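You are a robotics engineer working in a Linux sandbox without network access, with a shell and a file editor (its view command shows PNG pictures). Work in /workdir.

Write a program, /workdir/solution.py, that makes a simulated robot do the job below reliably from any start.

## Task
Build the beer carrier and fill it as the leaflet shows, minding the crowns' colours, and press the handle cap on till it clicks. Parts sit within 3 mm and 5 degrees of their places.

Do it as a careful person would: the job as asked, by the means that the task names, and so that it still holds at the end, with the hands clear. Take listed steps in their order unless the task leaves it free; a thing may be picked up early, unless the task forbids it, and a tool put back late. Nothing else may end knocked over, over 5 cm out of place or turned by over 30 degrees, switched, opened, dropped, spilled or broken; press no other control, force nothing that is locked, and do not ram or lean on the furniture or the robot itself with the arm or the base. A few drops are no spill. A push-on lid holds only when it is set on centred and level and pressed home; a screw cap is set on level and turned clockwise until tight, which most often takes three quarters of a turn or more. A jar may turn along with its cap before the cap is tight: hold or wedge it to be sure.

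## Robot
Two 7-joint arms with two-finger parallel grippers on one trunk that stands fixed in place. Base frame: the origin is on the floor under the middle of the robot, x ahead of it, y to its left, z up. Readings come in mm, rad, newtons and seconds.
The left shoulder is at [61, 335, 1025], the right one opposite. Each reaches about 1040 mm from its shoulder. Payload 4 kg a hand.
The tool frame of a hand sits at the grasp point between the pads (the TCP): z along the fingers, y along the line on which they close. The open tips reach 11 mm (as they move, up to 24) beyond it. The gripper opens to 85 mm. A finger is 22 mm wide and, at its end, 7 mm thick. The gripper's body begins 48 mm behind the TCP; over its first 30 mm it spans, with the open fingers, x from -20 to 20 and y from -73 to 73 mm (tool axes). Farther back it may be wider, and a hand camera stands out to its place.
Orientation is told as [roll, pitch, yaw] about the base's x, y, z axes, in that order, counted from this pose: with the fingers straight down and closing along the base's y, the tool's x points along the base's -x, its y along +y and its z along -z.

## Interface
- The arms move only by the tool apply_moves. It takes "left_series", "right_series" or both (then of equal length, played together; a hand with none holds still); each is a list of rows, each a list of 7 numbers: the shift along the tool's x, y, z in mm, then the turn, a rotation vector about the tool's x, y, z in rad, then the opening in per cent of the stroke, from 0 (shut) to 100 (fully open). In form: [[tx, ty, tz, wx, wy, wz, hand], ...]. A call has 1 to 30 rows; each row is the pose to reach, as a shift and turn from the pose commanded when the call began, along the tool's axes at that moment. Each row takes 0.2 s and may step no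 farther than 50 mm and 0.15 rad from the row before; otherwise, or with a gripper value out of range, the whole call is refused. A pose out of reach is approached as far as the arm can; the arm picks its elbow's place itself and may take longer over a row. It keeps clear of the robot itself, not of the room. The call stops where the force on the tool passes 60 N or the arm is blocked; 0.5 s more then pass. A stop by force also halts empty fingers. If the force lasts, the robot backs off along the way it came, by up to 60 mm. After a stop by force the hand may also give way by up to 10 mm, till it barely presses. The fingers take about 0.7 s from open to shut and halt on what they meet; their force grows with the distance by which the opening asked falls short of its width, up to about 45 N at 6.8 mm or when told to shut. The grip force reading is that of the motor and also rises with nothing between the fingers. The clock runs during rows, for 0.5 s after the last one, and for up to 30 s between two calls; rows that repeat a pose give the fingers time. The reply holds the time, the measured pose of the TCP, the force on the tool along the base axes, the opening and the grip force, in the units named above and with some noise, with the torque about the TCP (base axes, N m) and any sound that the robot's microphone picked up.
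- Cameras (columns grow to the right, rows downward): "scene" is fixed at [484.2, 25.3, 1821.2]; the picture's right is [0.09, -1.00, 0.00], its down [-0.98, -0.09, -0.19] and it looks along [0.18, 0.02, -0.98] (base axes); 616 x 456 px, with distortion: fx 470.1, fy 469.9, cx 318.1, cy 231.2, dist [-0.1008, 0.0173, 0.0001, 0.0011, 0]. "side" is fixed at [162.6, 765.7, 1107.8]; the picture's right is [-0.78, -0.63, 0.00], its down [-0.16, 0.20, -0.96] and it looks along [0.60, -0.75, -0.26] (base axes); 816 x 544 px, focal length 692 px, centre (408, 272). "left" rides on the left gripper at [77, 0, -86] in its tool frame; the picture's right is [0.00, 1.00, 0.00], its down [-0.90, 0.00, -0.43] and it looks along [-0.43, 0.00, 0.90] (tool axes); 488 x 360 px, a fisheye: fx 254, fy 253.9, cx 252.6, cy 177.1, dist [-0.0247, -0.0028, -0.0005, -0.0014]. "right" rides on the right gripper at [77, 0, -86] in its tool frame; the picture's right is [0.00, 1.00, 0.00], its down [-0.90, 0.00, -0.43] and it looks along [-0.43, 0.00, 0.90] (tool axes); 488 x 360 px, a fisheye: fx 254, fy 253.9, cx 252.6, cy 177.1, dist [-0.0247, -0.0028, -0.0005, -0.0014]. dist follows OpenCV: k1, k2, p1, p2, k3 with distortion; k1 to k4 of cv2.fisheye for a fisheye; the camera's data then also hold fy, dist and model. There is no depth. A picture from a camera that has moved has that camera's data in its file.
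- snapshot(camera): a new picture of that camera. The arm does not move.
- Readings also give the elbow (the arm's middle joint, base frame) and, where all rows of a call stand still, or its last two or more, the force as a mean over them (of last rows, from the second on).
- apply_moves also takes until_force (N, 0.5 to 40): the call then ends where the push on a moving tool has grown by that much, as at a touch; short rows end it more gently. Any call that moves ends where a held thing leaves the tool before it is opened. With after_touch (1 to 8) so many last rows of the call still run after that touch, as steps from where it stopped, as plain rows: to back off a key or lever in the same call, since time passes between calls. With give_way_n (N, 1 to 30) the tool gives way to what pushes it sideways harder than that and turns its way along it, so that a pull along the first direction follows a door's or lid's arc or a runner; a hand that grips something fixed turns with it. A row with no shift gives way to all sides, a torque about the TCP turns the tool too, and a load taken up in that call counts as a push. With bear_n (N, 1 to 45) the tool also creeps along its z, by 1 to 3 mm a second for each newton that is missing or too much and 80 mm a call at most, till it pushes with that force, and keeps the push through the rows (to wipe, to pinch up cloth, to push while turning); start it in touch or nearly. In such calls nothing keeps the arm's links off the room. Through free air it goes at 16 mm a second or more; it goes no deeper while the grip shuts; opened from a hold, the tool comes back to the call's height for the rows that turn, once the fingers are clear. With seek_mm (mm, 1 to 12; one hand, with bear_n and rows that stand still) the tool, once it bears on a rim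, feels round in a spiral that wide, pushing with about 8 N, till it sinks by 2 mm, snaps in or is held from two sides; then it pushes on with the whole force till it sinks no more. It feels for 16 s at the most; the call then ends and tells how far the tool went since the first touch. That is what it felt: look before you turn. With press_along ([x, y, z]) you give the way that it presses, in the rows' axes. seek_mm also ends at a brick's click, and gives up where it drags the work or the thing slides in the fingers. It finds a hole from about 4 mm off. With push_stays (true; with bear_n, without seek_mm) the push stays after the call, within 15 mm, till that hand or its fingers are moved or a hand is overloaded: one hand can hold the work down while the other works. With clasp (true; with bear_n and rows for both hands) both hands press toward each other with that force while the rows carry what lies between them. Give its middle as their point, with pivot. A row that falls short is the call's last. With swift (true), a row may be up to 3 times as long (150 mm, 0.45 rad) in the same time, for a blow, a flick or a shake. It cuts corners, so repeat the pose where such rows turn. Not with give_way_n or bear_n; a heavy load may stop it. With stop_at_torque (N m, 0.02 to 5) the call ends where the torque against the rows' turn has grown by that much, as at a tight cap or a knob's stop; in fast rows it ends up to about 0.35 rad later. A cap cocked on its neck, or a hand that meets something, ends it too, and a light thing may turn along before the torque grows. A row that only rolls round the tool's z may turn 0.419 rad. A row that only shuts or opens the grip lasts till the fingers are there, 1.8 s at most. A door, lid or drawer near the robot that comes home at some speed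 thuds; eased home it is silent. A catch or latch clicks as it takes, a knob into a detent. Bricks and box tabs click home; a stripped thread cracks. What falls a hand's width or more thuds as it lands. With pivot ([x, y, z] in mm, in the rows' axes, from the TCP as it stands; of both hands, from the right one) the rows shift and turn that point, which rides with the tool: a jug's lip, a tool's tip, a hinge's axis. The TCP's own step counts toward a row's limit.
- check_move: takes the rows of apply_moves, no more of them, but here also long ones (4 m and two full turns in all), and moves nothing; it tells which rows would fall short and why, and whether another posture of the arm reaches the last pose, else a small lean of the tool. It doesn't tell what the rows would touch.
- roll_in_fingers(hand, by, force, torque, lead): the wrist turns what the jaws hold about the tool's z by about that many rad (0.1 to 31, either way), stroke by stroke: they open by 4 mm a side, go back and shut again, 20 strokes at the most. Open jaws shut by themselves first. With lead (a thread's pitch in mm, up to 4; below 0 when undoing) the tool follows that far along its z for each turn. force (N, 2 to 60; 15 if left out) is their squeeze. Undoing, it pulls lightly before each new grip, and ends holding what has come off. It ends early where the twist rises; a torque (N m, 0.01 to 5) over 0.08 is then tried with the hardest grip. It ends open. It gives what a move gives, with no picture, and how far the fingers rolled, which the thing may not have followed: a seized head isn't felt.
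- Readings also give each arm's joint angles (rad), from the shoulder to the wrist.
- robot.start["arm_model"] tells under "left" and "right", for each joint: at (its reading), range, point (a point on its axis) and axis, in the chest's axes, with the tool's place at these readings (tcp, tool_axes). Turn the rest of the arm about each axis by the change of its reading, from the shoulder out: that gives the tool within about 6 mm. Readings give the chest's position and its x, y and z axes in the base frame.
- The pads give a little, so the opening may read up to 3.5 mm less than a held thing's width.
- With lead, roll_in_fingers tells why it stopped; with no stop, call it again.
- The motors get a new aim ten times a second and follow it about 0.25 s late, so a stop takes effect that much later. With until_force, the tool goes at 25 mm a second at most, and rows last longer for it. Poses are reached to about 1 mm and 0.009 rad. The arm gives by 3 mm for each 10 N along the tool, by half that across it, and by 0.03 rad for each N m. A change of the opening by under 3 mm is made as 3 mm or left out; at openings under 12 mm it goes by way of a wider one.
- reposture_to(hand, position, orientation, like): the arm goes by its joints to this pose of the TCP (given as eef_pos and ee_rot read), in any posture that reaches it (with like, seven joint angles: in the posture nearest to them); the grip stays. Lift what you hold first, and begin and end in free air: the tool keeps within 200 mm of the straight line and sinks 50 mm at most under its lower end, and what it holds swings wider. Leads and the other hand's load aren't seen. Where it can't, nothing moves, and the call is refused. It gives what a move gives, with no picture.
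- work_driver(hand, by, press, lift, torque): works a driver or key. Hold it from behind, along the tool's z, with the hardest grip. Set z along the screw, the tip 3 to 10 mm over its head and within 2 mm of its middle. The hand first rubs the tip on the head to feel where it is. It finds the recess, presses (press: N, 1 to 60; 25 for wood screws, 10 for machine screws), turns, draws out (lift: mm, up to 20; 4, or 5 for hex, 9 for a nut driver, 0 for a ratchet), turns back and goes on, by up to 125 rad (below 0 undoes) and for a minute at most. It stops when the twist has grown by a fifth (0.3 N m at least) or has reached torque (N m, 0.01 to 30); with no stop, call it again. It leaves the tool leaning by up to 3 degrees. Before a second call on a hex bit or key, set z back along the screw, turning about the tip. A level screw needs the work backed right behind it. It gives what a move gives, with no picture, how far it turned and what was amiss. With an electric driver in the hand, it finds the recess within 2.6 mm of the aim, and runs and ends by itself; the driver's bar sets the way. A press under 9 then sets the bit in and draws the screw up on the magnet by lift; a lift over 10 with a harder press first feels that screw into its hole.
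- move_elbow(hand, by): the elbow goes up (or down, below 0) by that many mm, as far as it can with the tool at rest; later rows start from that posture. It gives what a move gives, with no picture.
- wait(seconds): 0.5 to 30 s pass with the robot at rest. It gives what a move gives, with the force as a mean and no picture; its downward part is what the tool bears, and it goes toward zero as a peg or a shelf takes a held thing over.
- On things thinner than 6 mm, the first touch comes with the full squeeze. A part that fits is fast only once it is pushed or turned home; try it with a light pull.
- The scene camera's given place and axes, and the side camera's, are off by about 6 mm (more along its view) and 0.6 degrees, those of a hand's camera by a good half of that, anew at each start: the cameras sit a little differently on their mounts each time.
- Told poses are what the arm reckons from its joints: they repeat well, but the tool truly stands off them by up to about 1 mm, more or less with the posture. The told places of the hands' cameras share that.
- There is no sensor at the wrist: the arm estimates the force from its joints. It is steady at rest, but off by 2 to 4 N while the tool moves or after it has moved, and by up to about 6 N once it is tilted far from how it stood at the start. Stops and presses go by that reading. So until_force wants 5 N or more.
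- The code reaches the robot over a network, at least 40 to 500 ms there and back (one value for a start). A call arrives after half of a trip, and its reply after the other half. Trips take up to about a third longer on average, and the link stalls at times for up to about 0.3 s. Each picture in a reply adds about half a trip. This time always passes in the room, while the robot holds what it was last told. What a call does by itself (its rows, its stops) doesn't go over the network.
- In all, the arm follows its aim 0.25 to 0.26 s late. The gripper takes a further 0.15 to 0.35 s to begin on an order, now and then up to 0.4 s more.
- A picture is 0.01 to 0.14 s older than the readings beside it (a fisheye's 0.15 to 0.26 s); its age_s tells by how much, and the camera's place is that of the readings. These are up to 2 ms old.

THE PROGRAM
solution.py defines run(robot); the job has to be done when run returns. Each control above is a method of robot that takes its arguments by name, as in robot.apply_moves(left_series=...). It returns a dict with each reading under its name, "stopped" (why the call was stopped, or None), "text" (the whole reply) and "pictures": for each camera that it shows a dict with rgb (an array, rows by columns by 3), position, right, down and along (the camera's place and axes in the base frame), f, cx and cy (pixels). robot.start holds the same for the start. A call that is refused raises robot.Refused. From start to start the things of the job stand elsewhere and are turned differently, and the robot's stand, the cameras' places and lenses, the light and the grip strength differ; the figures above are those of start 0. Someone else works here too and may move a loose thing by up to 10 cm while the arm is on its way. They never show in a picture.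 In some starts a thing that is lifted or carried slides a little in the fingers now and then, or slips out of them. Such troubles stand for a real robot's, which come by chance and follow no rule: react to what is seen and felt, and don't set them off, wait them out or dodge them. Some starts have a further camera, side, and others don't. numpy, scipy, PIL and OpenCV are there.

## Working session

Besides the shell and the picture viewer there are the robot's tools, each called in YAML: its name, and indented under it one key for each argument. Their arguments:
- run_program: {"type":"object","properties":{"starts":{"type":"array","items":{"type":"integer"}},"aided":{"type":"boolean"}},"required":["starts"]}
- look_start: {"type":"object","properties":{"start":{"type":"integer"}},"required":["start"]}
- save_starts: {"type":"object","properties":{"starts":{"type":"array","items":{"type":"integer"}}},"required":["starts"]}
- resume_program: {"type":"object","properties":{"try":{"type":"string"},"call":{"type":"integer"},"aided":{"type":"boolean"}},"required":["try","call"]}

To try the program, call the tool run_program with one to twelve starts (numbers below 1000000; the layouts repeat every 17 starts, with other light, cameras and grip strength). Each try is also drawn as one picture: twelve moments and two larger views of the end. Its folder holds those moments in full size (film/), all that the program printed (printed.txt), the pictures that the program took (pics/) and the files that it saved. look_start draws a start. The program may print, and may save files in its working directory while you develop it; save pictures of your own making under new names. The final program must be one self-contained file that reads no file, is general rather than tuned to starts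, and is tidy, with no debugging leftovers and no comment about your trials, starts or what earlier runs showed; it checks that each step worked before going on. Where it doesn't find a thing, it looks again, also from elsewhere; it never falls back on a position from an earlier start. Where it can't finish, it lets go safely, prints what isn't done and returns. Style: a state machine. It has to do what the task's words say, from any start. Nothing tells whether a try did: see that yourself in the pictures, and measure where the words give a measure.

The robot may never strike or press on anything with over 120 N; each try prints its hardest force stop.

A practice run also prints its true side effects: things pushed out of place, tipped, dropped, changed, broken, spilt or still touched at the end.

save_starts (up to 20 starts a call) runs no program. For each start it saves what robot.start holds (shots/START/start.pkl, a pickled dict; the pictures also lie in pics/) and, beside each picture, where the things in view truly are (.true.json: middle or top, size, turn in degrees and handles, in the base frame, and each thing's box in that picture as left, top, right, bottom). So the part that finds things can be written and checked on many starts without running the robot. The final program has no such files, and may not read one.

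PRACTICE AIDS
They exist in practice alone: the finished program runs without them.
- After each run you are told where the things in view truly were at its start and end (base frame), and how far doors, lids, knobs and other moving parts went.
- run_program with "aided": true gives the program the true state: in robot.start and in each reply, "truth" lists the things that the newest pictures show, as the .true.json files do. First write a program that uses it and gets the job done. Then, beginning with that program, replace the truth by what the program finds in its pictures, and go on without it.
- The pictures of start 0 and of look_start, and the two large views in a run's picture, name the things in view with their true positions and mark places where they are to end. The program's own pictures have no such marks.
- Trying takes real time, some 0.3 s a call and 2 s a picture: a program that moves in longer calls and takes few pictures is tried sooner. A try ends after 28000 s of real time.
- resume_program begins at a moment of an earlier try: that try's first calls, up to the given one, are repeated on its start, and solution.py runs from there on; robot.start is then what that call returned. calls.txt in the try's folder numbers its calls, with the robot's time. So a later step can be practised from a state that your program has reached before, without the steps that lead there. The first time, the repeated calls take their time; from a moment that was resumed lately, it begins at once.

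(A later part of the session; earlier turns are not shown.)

```bash
cd /workdir/dev; cat wp.py w2.py; cat /workdir/solution.py
```

```text
from harness import *
job=load(sys.argv[1]); sc=job.scene; part=[p for p in sc.parts if p.astray][0]; print(part.name,show(part.pose),part.centre)
for arm in job.rig.arms:
    for i,g in enumerate(part.grips):
        ws=[w for w in part.ways(g) if w[1][0][2,2]<-0.3]
        if ws and i%2==len(part.kind.grips)%2: print(arm.name[0],i,round(g.width),np.round(ws[0][1][0][:3,2],2),why(arm,ws,g.width+part.kind.slack,[part],-1))
from harness import *
j=load(sys.argv[1]); sc=j.scene
step=next(s for s in j.steps if s.part is None); used=[s.part for s in j.steps]
parts=[p for p in sc.parts if p.kind is step.kind and p not in used and p.colour==step.colour]
print(step.name,show(sc.floor.pose),[show(p.pose) for p in parts])
for arm in j.rig.arms:
  for part in parts[:1]:
    for gi,grip in enumerate(part.kind.grips):
        gap=grip.width+part.kind.slack; hand=gripper_balls(round(gap)); things=arm.obstacles([part])
        for nm,ways in (('pick',part.ways(grip)),('put',step.ways(sc.floor,inverse(grip.tool)))):
            out=[]
            for c,poses in sorted(ways,key=lambda w:w[1][0][2,2])[:7:2] if len(ways)>2 else ways:
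                path=np.array([poses[0]]+stations(poses,12.))
                r,t=min((t.clearance(placed(hand,path)),t.name) for t in things)
                ps=arm.kinematics.postures(poses[0])[0]; ok=[q for q in (arm.follow(p,path) for p in ps) if q is not None]
                best=max([min((t.clearance(arm.balls(q,gap,path)),t.name) for t in things) for q in ok],default=(0,'unreach'))
                out.append(f'{r:.1f} {t} / {best[0]:.1f} {best[1]}')
            print(arm.name,gi,nm,' || '.join(out))
import sys,os; sys.path.insert(0,'/workdir/dev')
import harness
from hooks import *
def run(robot):
    n=int(os.getcwd().split('start')[-1].split('_')[0])
    hook={113:benches(shift(y=11),shift()),114:benches(shift(-6,-10),shift()),115:lean(1,3.5),116:lean(0,-3.5),117:lean(1,-3.5)}.get(n)
    harness.go(robot,hook=hook)
```

```bash
cd /workdir/runs/024_start117; n=$(grep -n "== check" log.txt | tail -1 | cut -d: -f1); tail -n +$n log.txt | cut -c1-230 | grep -vE "^  #.*repos" | head -90; ls ck | tail -8
```

```text
== check @648 t1299 yellow bottle of the near row
  FIT 0651_77 floor moved [-0.3 0.8 -0.4 | 0.0 0.1 -0.2] 0.83/828 0.87/812 ; bottle moved [-0.3 -0.5 0.4 | 0.0 0.0 0.0] 0.96/49 0.95/58 cpu 5.5
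  err bottle [-1.8  0.5 -0.9] ; floor [-1.5 -0.7 -0.1]
  placed yellow bottle of the near row [0.1 -1.4 0.8 | -0.0 -0.1 0.2] floor [618.46  22.72 740.14] rpy [ 0.03  0.06 -0.16]
== choose @651 t1300 
  plan handle left part 17 grip [0] margin 0.5 cost 2.1
== fetch @651 t1300 handle
  #652 apply l t1308 [487.3 159.3 906.2] F [1.0, -0.2, -0.2] M [-0.08, 0.1, -0.01] gap 44.4 rows 2 [0. 0. 0.]  
  FIT 0660_78 mat moved [-0.8 -0.7 -1.0 | -0.0 -0.0 -0.0] 0.88/168 ; handle moved [0.1 0.9 -2.5 | 0.0 0.0 0.4] 0.86/96 cpu 0.4
  #661 apply l t1329 [ 586.6 -152.3  779.2] F [0.6, 0.3, 0.5] M [-0.19, 0.18, 0.01] gap 44.4 rows 10 [ 0.1 -0.3 52.6] {'until_force': 12} 
  #662 apply l t1330 [ 586.8 -152.4  780.2] F [0.7, -0.9, -2.1] M [0.14, 0.12, 0.04] gap 29.6 rows 2 [0. 0. 0.]  
  #663 apply l t1333 [ 586.4 -152.3  825.2] F [0.0, -0.6, -5.1] M [0.02, 0.03, -0.18] gap 29.6 rows 6 [  0.   -9.3 -44. ] {'until_force': 30} 
== carry @663 t1333 handle
== align @667 t1344 handle
  #668 apply r t1346 [ 370.9 -430.3 1100.7] F [-0.3, -1.0, -1.0] M [0.23, 0.07, -0.15] gap 85.2 rows 2 [0. 0. 0.]  
  FIT 0679_79 floor moved [-1.1 -1.2 0.4 | 0.1 -0.0 0.2] 0.00/0 0.91/869 0.86/953 ; handle moved [-0.5 0.8 0.2 | -0.0 -0.1 -0.1] 1.00/70 0.94/142 0.95/151 cpu 5.2
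  err floor [-0.3  0.5 -0.6]
  #680 apply l t1372 [616.6 384.6 974.2] F [0.8, 0.2, -1.0] M [0.01, 0.26, -0.05] gap 29.6 rows 1 [ 1.9  1.7 -1. ] {'until_force': 10} 
== thread @680 t1372 handle
  #681 apply l t1379 [616.5 266.8 973.2] F [-0.9, 0.1, -2.0] M [0.05, 0.06, -0.08] gap 29.6 rows 30 [117.9  -0.2  -0.4] {'until_force': 9} 
  #682 apply l t1384 [616.8 183.8 973. ] F [0.7, -0.1, -3.4] M [0.14, 0.27, 0.03] gap 29.6 rows 21 [83.1 -0.1 -0.3] {'until_force': 9} 
  short [-0.54 42.48 -0.43]
  FIT 0687_80 floor moved [0.3 0.8 -0.5 | -0.1 0.0 0.1] 0.91/275 0.88/845 ; handle moved [0.6 -0.3 -0.7 | 0.0 -0.2 0.1] 1.00/62 0.89/134 cpu 4.3
  err floor [-0.7 -0.4 -0.1]
  #688 apply l t1398 [616.6 143.6 972.9] F [0.2, 0.5, -4.8] M [0.18, 0.13, -0.01] gap 29.6 rows 11 [40.2  0.4  0.1] {'until_force': 9} 
  short [-0.38  0.44 -0.17]
== choose @688 t1398 
  plan handle cap right part 18 grip [0] margin 2.5 cost 1.8
== fetch @688 t1398 handle cap
  #689 apply r t1400 [524.4 -93.6 993.1] F [1.5, 0.9, -1.0] M [0.22, -0.08, -0.08] gap 46.4 rows 2 [0. 0. 0.]  
  FIT 0693_81 mat moved [0.0 0.0 0.0 | 0.0 0.0 0.0] 0.62/126 ; cap moved [0.0 0.0 0.0 | 0.0 0.0 0.0] 0.04/48 cpu 0.3
PRINT fetch: the mat is not where it was
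== search @693 t1407 handle cap
== choose @696 t1412 
  plan handle cap right part 18 grip [0] margin 2.5 cost 1.7
== fetch @696 t1412 handle cap
  FIT 0699_82 mat moved [0.0 0.0 0.0 | 0.0 0.0 0.0] 0.40/82 ; cap moved [0.0 0.0 0.0 | 0.0 0.0 0.0] 0.00/48 cpu 0.3
PRINT fetch: the cap is not where it was
== retrieve @699 t1418 handle cap
  #700 apply r t1420 [ 637.6 -384.4  826.2] F [0.3, -0.4, -0.3] M [0.15, 0.32, -0.1] gap 85.2 rows 2 [0. 0. 0.]  
  FIT 0712_83 floor moved [1.3 -2.0 0.2 | 0.0 -0.1 0.0] 0.91/464 0.86/293 0.00/0 cpu 3.4
  err floor [-1.9  1.6 -0.3]
  TRUTH #712 locking peg at [653.0, 136.0, 768.0] off [-2.  3. -1.] yaw -90.0 tilt 0
  FIT 0712_84 rack moved [0.0 0.0 0.0 | 0.0 0.0 0.0] 0.00/0 0.00/0 0.00/0 cpu 0.0
  FIT 0712_85 mat moved [-0.1 0.5 -0.4 | -0.0 -0.0 -0.0] 1.00/184 1.00/125 0.96/171 cpu 0.1
  RETRIEVE R0712_86 cap True [ 715.08 -371.65  754.32] rpy [  85.64   23.37 -113.17] centre [ 704.73 -367.59  755.1 ] 0.80/132 cpu 55.5
  TRUTH #712 amber beer bottle at [652.0, -43.0, 849.0] off [-3.  2. -0.] yaw -51.0 tilt 0 ; locking peg at [653.0, 136.0, 768.0] off [-2.  3. -1.] yaw -90.0 tilt 0
  cpu 59
== choose @712 t1441 
  plan handle cap right part 18 grip [24] margin -4.0 cost 3.5
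== fetch @712 t1441 handle cap
  #713 apply r t1473 [ 592.6 -236.6  921.5] F [1.7, -2.5, 2.8] M [0.75, 0.24, 0.03] gap 46.4 rows 2 [0. 0. 0.]  
  FIT 0718_87 cap moved [-1.8 0.2 0.1 | -0.0 -0.0 -6.9] 0.74/47 cpu 0.2
  TRUTH #718 amber beer bottle at [652.0, -43.0, 849.0] off [-3.  2. -0.] yaw -51.0 tilt 0 ; locking peg at [581.0, 136.0, 768.0] off [-2.  3. -1.] yaw -90.0 tilt 0 ; locking peg at [653.0, 136.0, 768.0] off [-2.  3. -1.] yaw -90.
  #719 apply r t1486 [ 700.4 -366.9  773.9] F [0.2, 0.3, 0.6] M [0.23, 0.19, -0.04] gap 46.4 rows 11 [-1.8 -0.  49.5] {'until_force': 12} 
  #720 apply r t1488 [ 700.5 -368.5  775.2] F [-0.4, 0.8, 1.5] M [0.09, 0.19, -0.17] gap 29.6 rows 2 [0. 0. 0.]  
  #721 apply r t1492 [ 700.1 -367.6  863.2] F [-0.2, -0.4, -1.1] M [0.37, -0.12, -0.09] gap 29.6 rows 12 [ 17.1  -5.4 -87.8] {'until_force': 30} 
== measure @721 t1492 handle cap
  FIT 0724_88 cap moved [-8.7 0.7 9.6 | 0.0 -8.8 -0.0] 0.87/23 0.00/0 cpu 0.3
== choose @724 t1493 
== carry @724 t1493 handle cap
PRINT carry: the right arm can't get there
== choose @724 t1493 
== carry @724 t1493 handle cap
PRINT carry: the right arm can't get there
== choose @724 t1493 
== carry @724 t1493 handle cap
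PRINT carry: the right arm can't get there
== choose @724 t1493 
== carry @724 t1493 handle cap
PRINT carry: the right arm can't get there
== choose @724 t1493 
== carry @724 t1493 handle cap
PRINT carry: the right arm can't get there
== choose @724 t1493 
== carry @724 t1493 handle cap
PRINT carry: the right arm can't get there
== choose @724 t1493 
== carry @724 t1493 handle cap
PRINT carry: the right arm can't get there
== choose @724 t1493 
== carry @724 t1493 handle cap
PRINT carry: the right arm can't get there
== give_up @724 t1493 handle cap
  #725 apply l t1495 [616.7 143.5 973.1] F [-0.7, -1.3, -3.1] M [0.07, 0.06, -0.04] gap 44.0 rows 2 [0. 0. 0.]  
  #726 apply l t1497 [ 617.3  142.8 1018.2] F [-0.7, -1.1, -0.6] M [0.06, 0.09, -0.08] gap 44.0 rows 6 [  0.   0. -45.]  
  #730 apply r t1508 [ 704.7 -370.1  776.4] F [0.1, 1.1, 1.8] M [0.05, -0.02, -0.17] gap 29.6 rows 21 [-27.4   4.7  75.3] {'until_force': 8} STOP stopped in row 21 (right hand): the force on the tool changed by as much as was aske
  #731 apply r t1509 [ 704.7 -370.1  776.4] F [0.2, 0.9, 1.3] M [0.07, -0.02, -0.13] gap 46.0 rows 2 [0. 0. 0.]  
  #732 apply r t1511 [ 689.9 -364.8  818.3] F [0.9, 0.0, -0.2] M [0.28, -0.1, -0.09] gap 46.0 rows 6 [  0.   0. -45.]  
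PRINT Not done: handle cap
0680.pkl
0688.pkl
0693.pkl
0696.pkl
0699.pkl
0712.pkl
0721.pkl
0724.pkl
```

```bash
cd /workdir/dev; ls; wc -l p[0-9]_*.py; cat p9_job.py
```

```text
__pycache__
an.py
an101.py
an101b.py
an101c.py
an107.py
an107b.py
an111.py
build.py
c1.py
c2.py
c3.py
c4.py
c5.py
drift.py
dry.py
dry2.py
dry3.py
ed.py
errs.py
ex.py
ex2.py
ex3.py
fake.py
fc.py
fn.py
fs.py
fs2.py
fv.py
geo.py
harness.py
hl.py
hooks.py
kin.py
layouts.pkl
lg.sh
lib.py
lm.py
log.pkl
m1.py
m2.py
m3.py
m4.py
m5.py
m6.py
m7.py
m8.py
mem.py
memlog.sh
mont.py
mounts0.pkl
mounts5.pkl
old
ortho.py
p0_head.py
p1_geometry.py
p2_solids.py
p3_models.py
p4_fitting.py
p5_arms.py
p6_kit.py
p7_scene.py
p8_plans.py
p9_job.py
pfit.py
rall.py
rv.py
rv2.py
slides.py
solution_017.py.txt
sv.py
t1.py
t10.py
t107.py
t11.py
t12.pkl
t12.py
t12b.py
t13.py
t14.py
t15.py
t16.py
t17.py
t18.py
t19.py
t2.py
t20.py
t20c.py
t21.py
t3.py
t4.py
t5.py
t6.py
t7.py
t8.py
t9.py
w2.py
w3.py
wp.py
    15 p0_head.py
   156 p1_geometry.py
   265 p2_solids.py
   104 p3_models.py
   308 p4_fitting.py
   441 p5_arms.py
   209 p6_kit.py
   242 p7_scene.py
   100 p8_plans.py
   711 p9_job.py
  2551 total
# ----------------------------------------------------------------------------
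# The job as a state machine
# ----------------------------------------------------------------------------

MOST_TRIES, MOST_DRAGS, MOST_LOSSES, MOST_STATES = 8, 6, 5, 500
LEEWAY, BOTTLE_LEEWAY, TOP_LEEWAY, BENCH_LEEWAY = 3.2, 8.0, 5.0, 7.5
FEELERS = ((0, 0), (3.5, 0), (-3.5, 0), (0, 3.5), (0, -3.5), (4, 4), (-4, 4), (4, -4), (-4, -4))


class State(enum.Enum):
    """Each state is carried out by the job's method of that name, which returns the next state."""

    SURVEY = "survey"
    SET_FLOOR = "set_floor"
    CALIBRATE = "calibrate"
    READ_CROWNS = "read_crowns"
    CHOOSE = "choose"
    FETCH = "fetch"
    MEASURE = "measure"
    CARRY = "carry"
    ALIGN = "align"
    SLIDE_ON = "slide_on"
    LOWER = "lower"
    THREAD = "thread"
    PRESS_CAP = "press_cap"
    PUSH_CAP = "push_cap"
    RELEASE = "release"
    CHECK = "check"
    REGRIP = "regrip"
    BACK_OUT = "back_out"
    TRUE_UP = "true_up"
    SEARCH = "search"
    RETRIEVE = "retrieve"
    FINISH = "finish"
    INSPECT = "inspect"
    GIVE_UP = "give_up"
    END = "end"


INSERTING = (State.ALIGN, State.SLIDE_ON, State.LOWER, State.THREAD)
CLOSING_UP = (State.PRESS_CAP, State.PUSH_CAP, State.FINISH, State.INSPECT)


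class Job:
    def __init__(self, robot):
        self.rig = Rig(robot)
        self.scene = Scene(self.rig)
        self.steps = leaflet_steps()
        self.state, self.tries, self.drags_left = State.SURVEY, 0, MOST_DRAGS
        self.crowns_read = False
        self.shaken = False  # whether the end panels may have left their seats
        self.plan = None
        self.pressing = None  # the arm that holds the floor down
        self.lost = None  # the floor, rack or mat that is being searched for
        self.origin = None  # where the part in hand was taken from
        self.felt = self.proofs = None  # where the part was let go, and the views of it so far

    def run(self):
        for _ in range(MOST_STATES):
            self.advance()
            if self.state is State.END:
                return
        self.give_up()

    def advance(self):
        try:
            self.state = getattr(self, self.state.value)()
        except (Trouble, self.rig.robot.Refused, np.linalg.LinAlgError) as trouble:
            self.state = self.note(trouble, self.remedy(trouble))

    def note(self, remark, following):
        print(f"{self.state.value}: {remark}")
        self.tries += 1
        return following if self.tries < MOST_TRIES else State.GIVE_UP

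    def remedy(self, trouble):
        """The state that deals with a trouble."""
        thing = trouble.thing if isinstance(trouble, Lost) else None
        if isinstance(trouble, Slipped) and thing is self.part and self.state in INSERTING + (State.PRESS_CAP,):
            return State.RELEASE
        if self.state in CLOSING_UP:
            return State.GIVE_UP
        if thing in self.scene.bases:
            self.lost = thing
            return State.SEARCH
        if isinstance(trouble, Slipped) and self.state is State.FETCH and thing is self.part and not thing.astray:
            thing.set_down(self.origin)
        elif thing and thing not in (arm.held for arm in self.rig.arms):
            thing.write_off()
            self.proofs, self.tries = None, 0
            if thing.losses > MOST_LOSSES:
                return State.GIVE_UP
        elif self.state in INSERTING:
            return State.BACK_OUT
        elif self.state in (State.SURVEY, State.SEARCH, State.MEASURE):
            return self.state
        return self.resume()

    def resume(self):
        """The state with which the job goes on."""
        if self.scene.missing:
            return State.RETRIEVE
        if self.proofs is not None:
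            return State.CHECK
        if self.drags_left and self.off_bench():
            return State.SET_FLOOR
        if not self.scene.calibrated:
            return State.CALIBRATE
        if not self.crowns_read:
            return State.READ_CROWNS
        return State.TRUE_UP if self.shaken else State.CHOOSE

    def built(self, kind):
        """The steps of a kind that are done."""
        return [step for step in self.steps if step.kind is kind and step.part and not step.aside]

    # -- getting about --

    def bring(self, arm, ways, gap=None, spare=(), margin=2.0):
        """Take the arm to the beginning of the best way, the other arm making room if need be."""
        best = next(arm.options(ways, gap, spare, margin), None)
        if best is None:
            raise NoWay(f"the {arm.name} arm can't get there")
        try:
            arm.travel([ways[best[1]]], gap, spare, margin, thorough=False)
            return best[1]
        except NoWay:
            if not self.busy(arm.other) and arm.other.held not in spare:
                self.park(arm.other)
            return arm.travel(ways, gap, spare, margin)

    def busy(self, arm):
        """Whether the arm holds a part in its seat."""
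        return any(step.part is arm.held is not None and not step.aside for step in self.steps)

    def park(self, arm):
        self.stop_pressing(arm)
        slants = [arm.tool] if arm.held else [hand_pose((0, 0, 0), *slant) for slant in ((0, 20), (90, 0), (-90, 0), (180, -10))]
        arm.travel([(cost, [pose((x, arm.side * y, 1100), slant[:3, :3])])
                    for cost, x, y in ((0, 370, 430), (1, 470, 470), (1, 560, 500)) for slant in slants], margin=12)

    def viewpoints(self, target, distance, azimuth, tilt):
        return [(abs(aside) / 25 + abs(slant) / 25 + further / 100,
                 [looking(target, distance + further, azimuth + aside, min(tilt + slant, 85))])
                for aside in (0, -15, 15, -30, 30) for slant in (0, -15, 15) for further in (0, 50, 110)]

    def look(self, arm, target, distance, azimuth, tilt):
        self.stop_pressing(arm)
        self.bring(arm, self.viewpoints(target, distance, azimuth, tilt), margin=12)
        return self.rig.view(arm)

    def press_floor(self, arm):
        """Hold the floor down with the shut fingertips."""
        floor, toward = self.scene.floor, 15 * np.sign(self.step.seat[1, 3])
        self.stop_pressing(arm)
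        arm.open_to(0)
        touches = [(abs(tilt - 55) / 30 + abs(azimuth - toward) / 60,
                    floor.pose @ hand_pose((-10, 0, FLOOR_TOP + tip_reach(90 - tilt)), azimuth, tilt))
                   for tilt in (55, 65, 45) for azimuth in (0, 15, -15, 35, -35)]
        ways = [(cost, [shift(z=25) @ touch, shift(z=3) @ touch]) for cost, touch in touches]
        above = ways[arm.travel(ways, spare=[floor])][1][0]
        self.pressing = arm
        arm.line(shift(z=-19) @ above, until_force=15)
        arm.line(shift(z=-33) @ above, step=2)
        if arm.tool[2, 3] < above[2, 3] - 29:
            raise Lost(floor)

    def stop_pressing(self, arm):
        if self.pressing is arm:
            self.pressing = None
            arm.line(shift(z=30) @ arm.aim)

    # -- finding the kit --

    def overview(self, arm):
        """A picture from well above everything, from another place at each try."""
        self.stop_pressing(arm)
        again = self.tries % 3
        place = (480 - 25 * again, arm.side * (190 + 45 * again), 1045 + 25 * again)
        self.bring(arm, [(0, [hand_pose(place, -8 * again * arm.side, 42)])], margin=10)
        return self.rig.view(arm)

    def survey(self):
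        scene = self.scene
        left, right = [self.overview(arm) for arm in self.rig.arms]
        for view in (left, right):
            view.mount.read_fingers(view)
            view.pose = view.mounted
        for base, views, yaws, corners in (
                (scene.rack, [left], range(-16, 17, 4), ((580, 220), (840, 460))),
                (scene.mat, [right], range(-16, 17, 4), ((580, -400), (840, -160))),
                (scene.floor, [left, right], range(-45, 46, 5), ((560, -100), (820, 160)))):
            if not any(scene.find(view, base, [upright((0, 0, TABLE_Z), yaw) for yaw in yaws], corners) for view in views):
                raise Trouble(f"the {base.name} is not in sight")
        scene.settle([left], [scene.rack])
        scene.settle([right], [scene.mat])
        scene.calibrate([left, right], scene.rack.family + scene.mat.family)
        self.rig.things = scene.obstacles
        return State.SET_FLOOR

    def search(self):
        """Look for the floor, the rack or the mat, which somebody has moved."""
        scene, base = self.scene, self.lost
        middle = base.pose[:2, 3]
        stances = [upright((0, 0, TABLE_Z), heading(base.pose) + yaw) for yaw in range(-45, 46, 5)]
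        if not any(scene.find(self.overview(arm), base, stances, (middle - 125, middle + 125)) for arm in self.free_arms(middle[1])):
            raise Trouble(f"the {base.name} is not in sight")
        self.proofs = self.proofs and []
        return self.resume()

    def retrieve(self):
        """Look from three sides for a part that is missing: where it was last, and at later tries to the sides of that."""
        scene, part = self.scene, self.scene.missing[0]
        y = np.clip(apply(part.last_seen, part.solid.centre)[1] + (0, 0, 0, 280, -280, 0, 540, -540)[self.tries], -400, 460)
        arm, aside = self.free_arms(y)[0], 20 * ((self.tries + part.losses + 2) % 3 - 1)
        views, self.rig.things = [], scene.obstacles
        if not self.busy(arm.other):
            self.park(arm.other)
        arm.open_to(85)
        for azimuth, tilt in ((0, 15), (55, 50), (-55, 50)):
            with contextlib.suppress(NoWay):
                views.append(self.look(arm, (695, y, TABLE_Z + 30), 330, azimuth + aside, tilt))
        for base in scene.bases:
            with contextlib.suppress(Lost):
                scene.follow(views, base)
        if len(views) < 2 or not scene.retrieve(views, part, ((TABLE_FRONT, y - 190), (885, y + 190))):
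            raise Trouble(f"the {part.name} is not in sight")
        self.tries, self.rig.things = 0, scene.obstacles
        return self.resume()

    def free_arms(self, y):
        """The arms that hold nothing, the one nearer to a place first."""
        return sorted((arm for arm in self.rig.arms if arm.held is None), key=lambda arm: -arm.side * (y - 20))

    def bench(self):
        """Where both arms reach the carrier best: between rack and mat, level with their near parts."""
        left, right = apply(self.scene.rack.pose, (-100, -135, 0)), apply(self.scene.mat.pose, (-104, 135, 0))
        return shift(right[0], (left[1] + right[1]) / 2 - 5, TABLE_Z)

    def off_bench(self):
        """Whether the floor is away from the bench, while no peg bars its tenons yet."""
        away = offset(self.bench(), self.scene.floor.pose) * (0.7, 1, 0, 0, 0, 110)
        return np.linalg.norm(away) > BENCH_LEEWAY and not self.built(PEGS)

    def set_floor(self):
        """Drag the floor to the bench by one of its tenons."""
        floor, bench, self.drags_left = self.scene.floor, self.bench(), self.drags_left - 1
        for arm in self.rig.arms:
            self.stop_pressing(arm)
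            if arm.held is not None:
                self.park(arm)
        holds = [(grip.cost, end @ grip.tool, end @ grip.tool @ shift(z=-55)) for end in HALF_TURNS for grip in FLOORS.grips]
        ways_in = [(cost, [floor.pose @ above, floor.pose @ grip]) for cost, grip, above in holds]
        ways = [(cost, way + [bench @ grip, bench @ above]) for (cost, grip, above), (_, way) in zip(holds, ways_in)]
        choices = [(cost, index, arm) for arm in self.free_arms(0) for index, way in enumerate(ways)
                   for cost, _, _ in first(arm.options([way], 50, floor.family, 3.0)) if any(arm.options([ways_in[index]], 50, [floor]))]
        if not choices:
            self.drags_left = 0
            raise NoWay("no tenon of the floor can be gripped")
        _, index, arm = min(choices, key=lambda choice: choice[0])
        arm.open_to(50)
        self.bring(arm, [ways[index]], spare=floor.family)
        self.scene.follow([self.rig.view(arm)], floor)
        _, grip, above = holds[index]
        self.close_on(arm, floor.pose @ grip, 30)
        arm.line(bench @ grip, step=8, until_force=25)
        floor.put(level(arm.tool @ inverse(grip), bench))
        self.shaken = bool(floor.riders)
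        arm.open_to(50)
        arm.line(floor.pose @ above)
        self.scene.follow([self.rig.view(arm)], floor)
        return self.resume()

    def calibrate(self):
        scene, views = self.scene, []
        middle = apply(scene.floor.pose, (20, 0, FLOOR_TOP))
        for arm, tray in ((self.rig.right, scene.mat), (self.rig.left, scene.rack)):
            arm.open_to(85)
            for target, distance, azimuth, tilt in (
                    (middle, 230, 90 * arm.side, -25), (middle, 250, 50 * arm.side, 35), (middle, 220, 0, 72),
                    (middle, 240, -60 * arm.side, 50), ((middle + 2 * tray.pose[:3, 3]) / 3 + (30, 0, 30), 400, 0, 45)):
                views.append(self.look(arm, target, distance, azimuth, tilt))
                arm.mount.read_fingers(views[-1])
                before = scene.floor.pose
                scene.follow(views[-1:], scene.floor)
                if len(views) > 1 and np.linalg.norm((scene.floor.pose - before)[:3, 3]) > 12:
                    raise Lost(scene.floor)
                for view in views[:-1]:
                    view.pose = scene.floor.pose @ inverse(before) @ view.pose
                scene.calibrate(views, [scene.floor])
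        scene.adopt(views)
        self.tries = 0
        return self.resume()

    def read_crowns(self):
        scene, views = self.scene, []
        bottles = [part for part in scene.parts if part.kind is BOTTLES]
        for azimuth, tilt in ((-30, 35), (0, 50), (30, 35), (-70, 20)):
            views.append(self.look(self.rig.right, apply(scene.mat.pose, (64, 0, 170)), 260, azimuth, tilt))
            scene.follow(views[-1:], scene.mat)
< truncated lines 412-531 >
...)]

    def watch(self, *bases):
        """Bring the held part, and what else is given, up to date from both hands' pictures.

        If the part's own hand does not see the carrier, the other hand also looks from above."""
        views, floor = self.views(), self.scene.floor
        if floor in bases and self.arm.other.held is None and agreement(views[:1], floor.family, self.scene.things)[1] < 40:
            self.post_helper((*self.step.vantage[:3], 25))
            views.append(self.rig.view(self.arm.other))
        self.part.hints = self.part.slips()
        self.scene.follow(views, *bases, trust=0.5 if self.tries or self.part.astray else 1.0)

    def in_sight(self):
        return [self.part] if self.step.aside else [self.scene.floor, self.part]

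    def approach(self, place):
        goal = self.hand_at(place)
        if not np.allclose(goal, self.arm.aim, atol=0.002) and not self.arm.line(goal, step=5, until_force=10):
            raise Trouble(f"the {self.part.name} met something on its way")

    def align(self):
        looks = (0,) * bool(self.tries or self.part.astray) + self.step.looks
        for index, place in enumerate(self.step.way[:-1]):
            if index:
                self.approach(place)
            if index in looks:
                if index == looks[0]:
                    self.post_helper()
                elif self.step.kind is PANELS:
                    with contextlib.suppress(NoWay):
                        self.press_floor(self.arm.other)
                self.watch(*self.in_sight())
                self.approach(place)
        if self.step.aside:
            return State.LOWER
        return {"end panel": State.SLIDE_ON, "handle": State.THREAD, "cap": State.PRESS_CAP}.get(self.part.name, State.LOWER)

    def short_of_seat(self):
        return apply(inverse(self.scene.floor.pose), self.part.pose[:3, 3]) - self.step.seat[:3, 3]

    def touch_down(self, place, step):
        """Lower the part to a place, and further if it has not met anything by then; tells how high it stays."""
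        for depth in (3.5, 8, 14, 22):
            went = self.arm.line(self.hand_at(shift(z=-depth) @ place), step=step, until_force=10)
            height = self.short_of_seat()[2]
            if not went or height > 1.5 - depth:
                return height
        raise Trouble(f"the {self.part.name} meets nothing to stand on")

    def slide_on(self):
        arm, seat = self.arm, self.step.seat
        outward = np.sign(seat[1, 3])
        height = self.touch_down(shift(y=42 * outward) @ seat, 1.2)
        self.part.put(shift(z=-height) @ self.part.pose)
        if abs(height) > 2.5:
            raise Trouble("the end panel does not meet the table where it should")
        arm.line(self.hand_at(shift(0, 41 * outward, 0.2) @ seat))
        arm.line(self.hand_at(shift(0, -8 * outward, 0.2) @ seat), step=2.5, until_force=10)
        if self.short_of_seat()[1] * outward > 0:
            raise Trouble("the end panel does not slide home")
        arm.line(self.hand_at(shift(0, -1.5 * outward, 0.2) @ seat), step=2)
        return State.RELEASE

    def lower(self):
        if self.touch_down(self.step.seat, 2.5) > (30 if self.step.aside else self.step.kind.engaged):
            raise Trouble(f"the {self.part.name} does not go down into its seat")
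        if self.step.aside:
            self.arm.line(shift(z=(self.arm.tool - self.arm.aim)[2, 3]) @ self.arm.aim)
        return State.RELEASE

    def thread(self):
        """Push the handle through the first hole, swing it round that till it aims at the second, and push on."""
        handle = self.part
        self.feel_through(228, 42, lambda y, z: shift(0, y, z))
        self.post_helper(((0, -80, HANDLE_Z), *self.step.vantage[1:]))
        self.watch(*self.in_sight())
        hole = apply(inverse(handle.pose) @ self.scene.floor.pose, (0, PANEL_Y, HANDLE_Z))
        handle.put(handle.pose @ shift(0, *hole[1:]))
        self.feel_through(26, 0, lambda y, z: shift(x=25) @ nudge((0, 0, 0, 0, -z / 204, y / 204)) @ shift(x=-25))
        self.step.part, self.tries = handle, 0
        return State.CHOOSE

    def feel_through(self, start, end, error):
        """Push the handle in from so far out to so far out; where its tip meets the panel, try a little to each side."""
        arm, handle, hold = self.arm, self.part, self.part.seat
        before, after = (shift(y=out) @ self.step.seat for out in (start, end))
        for y, z in FEELERS:
            handle.put(arm.tool @ hold @ error(y, z))
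            arm.line(self.hand_at(before), self.hand_at(after), step=4, until_force=9)
            if self.short_of_seat()[1] < end + 2.5:
                return
            arm.line(self.hand_at(before), step=8)
        handle.put(arm.tool @ hold)
        raise Trouble("the handle does not go through")

    def squeeze(self, home, overtravel):
        """Press towards the handle bit by bit, up to a little beyond the hand's home, till the cap snaps; tells whether it did.

        The hand on the knob makes up for its own give, and so keeps the handle still."""
        arm, backer, snaps = self.arm, self.arm.other, self.rig.snaps
        inward, held_at = self.scene.floor.pose[:3, 1], backer.tool[:3, 3]
        arm.line(shift(*-3 * inward) @ home, step=1.5, until_force=8)
        for _ in range(30):
            if self.rig.snaps > snaps or abs(arm.force @ inward) > 50 or (arm.tool - home)[:3, 3] @ inward > overtravel:
                break
            give = (backer.tool[:3, 3] - held_at) @ inward
            self.rig.together({arm: shift(*2.5 * inward) @ arm.aim, backer: shift(*-(give + 0.8) * inward) @ backer.aim})
        self.rig.together({each: shift(*((each.tool - each.aim)[:3, 3] @ inward) * inward) @ each.aim for each in self.rig.arms})
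        return self.rig.snaps > snaps

    def press_cap(self):
        if self.squeeze(self.hand_at(self.step.seat), 5.5):
            return State.RELEASE
        return self.note("the cap has not clicked", State.PUSH_CAP)

    def push_cap(self):
        """The grip was too weak for the cap: push it home with the shut fingertips."""
        arm, cap = self.arm, self.part
        self.release()
        arm.open_to(0)
        ways = self.step.ways(self.scene.floor, inverse(hand_pose((0, 0, cap.solid.box[1, 2] + 11 + linkage(0)[0]), 0, 0)))
        *_, home, away = ways[self.bring(arm, ways, spare=[cap], margin=0)][1]
        snapped = self.squeeze(home, 6.0)
        arm.line(away, step=8)
        if not snapped:
            raise Trouble("the cap does not click")
        return State.CHECK

    def open_up(self, arm, part):
        arm.held = None
        arm.open_to(arm.width + part.kind.slack)
        arm.line(arm.aim @ shift(z=-45), step=8)

    def let_go(self, arm, part, seat):
        """Open the hand and draw it back; the part is taken to be at a seat in the floor's frame."""
        part.rest_on(self.scene.floor, seat, FITTED).put(self.scene.floor.pose @ seat)
        self.open_up(arm, part)

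    def release(self):
        self.felt, self.proofs = self.part.pose, []
        self.let_go(self.arm, self.part, self.step.seat)
        return State.CHECK

    def check(self):
        """Measure the part by itself against the carrier; before it counts as amiss, look from a second place."""
        scene, part, step = self.scene, self.part, self.step
        if self.proofs:
            self.post_helper()
        self.proofs += self.views()
        seat = scene.floor.pose @ step.seat
        if step.aside:
            part.set_down(seat)
        else:
            part.rest_on(None, seat, part.kind.play).put(seat)
        part.hints = [self.felt]
        try:
            scene.follow(self.proofs, *self.in_sight())
        except Lost:
            part.rest_on(None if step.aside else scene.floor, step.seat, FITTED).put(self.felt)
            if len(self.proofs) > 4:
                raise
            return self.note(f"the {step.name} does not show in its place", State.CHECK)
        short = step.shortfall(inverse(scene.floor.pose) @ part.pose)
        if short > (BOTTLE_LEEWAY if part.kind is BOTTLES else LEEWAY):
            following = State.REGRIP if len(self.proofs) > 2 else State.CHECK
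            return self.note(f"the {step.name} is {short:.1f} mm short of its seat", following)
        if step.aside:
            part.set_down(level(part.pose, seat))
        elif part.kind is HANDLES:
            return State.REGRIP
        else:
            part.rest_on(scene.floor, step.seat, STANDING if part.kind is BOTTLES else FITTED)
        part.astray = step.aside and seat[2, 2] < 0.5
        step.part, self.proofs, self.tries = part, None, 0
        return self.resume()

    def regrip(self):
        """Take hold of the part again where it is, by a usual grip, to put it in anew."""
        arm, part, self.proofs = self.arm, self.part, []
        width = part.kind.grips[0].width
        grips = [grip._replace(tool=symmetry @ grip.tool)
                 for grip in part.kind.grips for symmetry in part.kind.symmetries if grip.width == width]
        out = [part.pose] + [self.scene.floor.pose @ place for place in self.step.way[-2::-1]]
        ways = [(grip.cost, [part.pose @ grip.tool @ shift(z=-45)] + [place @ grip.tool for place in out]) for grip in grips]
        arm.open_to(width + part.kind.slack)
        self.plan = self.plan._replace(grip=grips[self.bring(arm, ways, spare=[part], margin=-3)], margin=-1)
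        self.take(part.pose @ self.plan.grip.tool)
        self.proofs = None
        return State.BACK_OUT

    def back_out(self):
        """Take the part back along its way, to try again."""
        way = [self.hand_at(place) for place in self.step.way]
        gaps = [min(np.linalg.norm((t - self.arm.aim)[:3, 3]) for t in [a] + stations([a, b], 1.0)) for a, b in zip(way, way[1:])]
        self.arm.line(*way[int(np.argmin(gaps))::-1], step=5, until_force=25)
        self.shaken = self.part.kind in (PEGS, RAILS) and not self.step.aside and not self.built(RAILS)
        return State.TRUE_UP if self.shaken else State.CARRY

    def true_up(self):
        """Measure the end panels, and set one that leans or has stayed behind into its seat again."""
        floor, self.shaken = self.scene.floor, False
        for step in self.built(PANELS):
            try:
                for _ in range(3):
                    foot, top = self.out_of_seat(step)
                    if foot < LEEWAY and abs(top - foot) < TOP_LEEWAY:
                        break
                    print(f"true_up: the {step.name} is {foot:.1f} mm out at its foot and {top:.1f} mm at its top")
                    self.reseat(step, 5.0 * (foot >= LEEWAY))
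            except Lost as lost:
                if lost.thing is not step.part:
                    raise
            finally:
                step.part.rest_on(floor, step.seat, FITTED).put(floor.pose @ step.seat)
        return self.resume()

    def out_of_seat(self, step):
        """How far outward of its seat an end panel stands, at its foot and at its top."""
        floor, panel = self.scene.floor, step.part
        arm = self.free_arms(panel.centre[1])[0]
        self.stop_pressing(arm)
        arm.open_to(85)
        views = [self.look(arm, apply(floor.pose @ step.seat, (0, 0, 100)), 300, azimuth, 70) for azimuth in (-25, 25)]
        panel.rest_on(None, floor.pose @ step.seat, PANELS.play).put(panel.expected)
        self.scene.follow(views, floor, panel)
        places = apply(inverse(floor.pose) @ panel.pose, ((0, 0, FLOOR_TOP), (0, 0, HANDLE_Z)))
        return np.abs(places[:, 1]) - PANEL_Y

    def reseat(self, step, overtravel):
        """Take an end panel by its top and move it to its seat, by way of a place a little further in."""
        panel, seat = step.part, self.scene.floor.pose @ step.seat
        tools = [(grip.cost, symmetry @ grip.tool) for grip in PANELS.grips for symmetry in PANELS.symmetries]
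        ways = [(cost, [panel.pose @ tool @ shift(z=-45), panel.pose @ tool, seat @ tool]) for cost, tool in tools]
        width = PANELS.grips[0].width
        arms = self.free_arms(panel.centre[1])
        arm = next((arm for arm in arms if any(arm.options(ways, width + PANELS.slack, [panel]))), arms[0])
        arm.open_to(width + PANELS.slack)
        _, grasp, home = ways[self.bring(arm, ways, spare=[panel])][1]
        self.close_on(arm, grasp, width)
        arm.line(shift(*overtravel * unit((self.scene.floor.pose - seat)[:3, 3])) @ home, step=2.5, until_force=12)
        arm.line(home, step=2)
        arm.open_to(width + PANELS.slack)
        arm.line(arm.aim @ shift(z=-45), step=8)

    def finish(self):
        """Let go of the handle, with its knob against the end panel."""
        for arm, step in itertools.product(self.rig.arms, self.steps):
            if arm.held is step.part and not step.aside:
                arm.line(self.scene.floor.pose @ step.seat @ inverse(step.part.seat), step=1.0, until_force=10)
                self.let_go(arm, step.part, step.seat)
        return State.INSPECT

    def inspect(self):
        """Look the carrier over from both sides, and take the hands away."""
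        scene = self.scene
        for arm in self.rig.arms:
            arm.open_to(85)
        views = [self.look(arm, apply(scene.floor.pose, (0, 40 * arm.side, 140)), 330, -28 * arm.side, 62) for arm in self.rig.arms]
        scene.follow(views, scene.floor)
        for step in self.steps:
            share, count = agreement(views, [step.part], scene.things)
            if count > 20 and share < 0.35 and not step.aside:
                print(f"The {step.name} does not show in its place.")
        for arm in self.rig.arms:
            self.park(arm)
        return State.END

    def give_up(self):
        """Set down what the hands hold, take them clear and tell what is not done."""
        for arm, action in itertools.product(self.rig.arms, (self.put_back, self.put_down, self.park)):
            with contextlib.suppress(Trouble, self.rig.robot.Refused):
                action(arm)
        print("Not done:", ", ".join(step.name for step in self.steps if step.part is None and not step.aside) or "the last look")
        return State.END

    def put_back(self, arm):
        """Bring a held part back over the place that it was taken from."""
        if (part := arm.held) and not self.busy(arm):
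            grasps = [self.origin @ symmetry @ inverse(part.seat) for symmetry in part.kind.symmetries]
            self.bring(arm, [(0, [shift(z=part.kind.lift + 20) @ grasp, grasp]) for grasp in grasps], margin=-3)

    def put_down(self, arm):
        """Lower a held part till it rests on something, and let go of it."""
        if part := arm.held:
            if not self.busy(arm):
                arm.line(shift(z=TABLE_Z - part.centre[2]) @ arm.aim, step=4, until_force=8)
            self.let_go(arm, part, inverse(self.scene.floor.pose) @ part.pose)


def run(robot):
    Job(robot).run()
```

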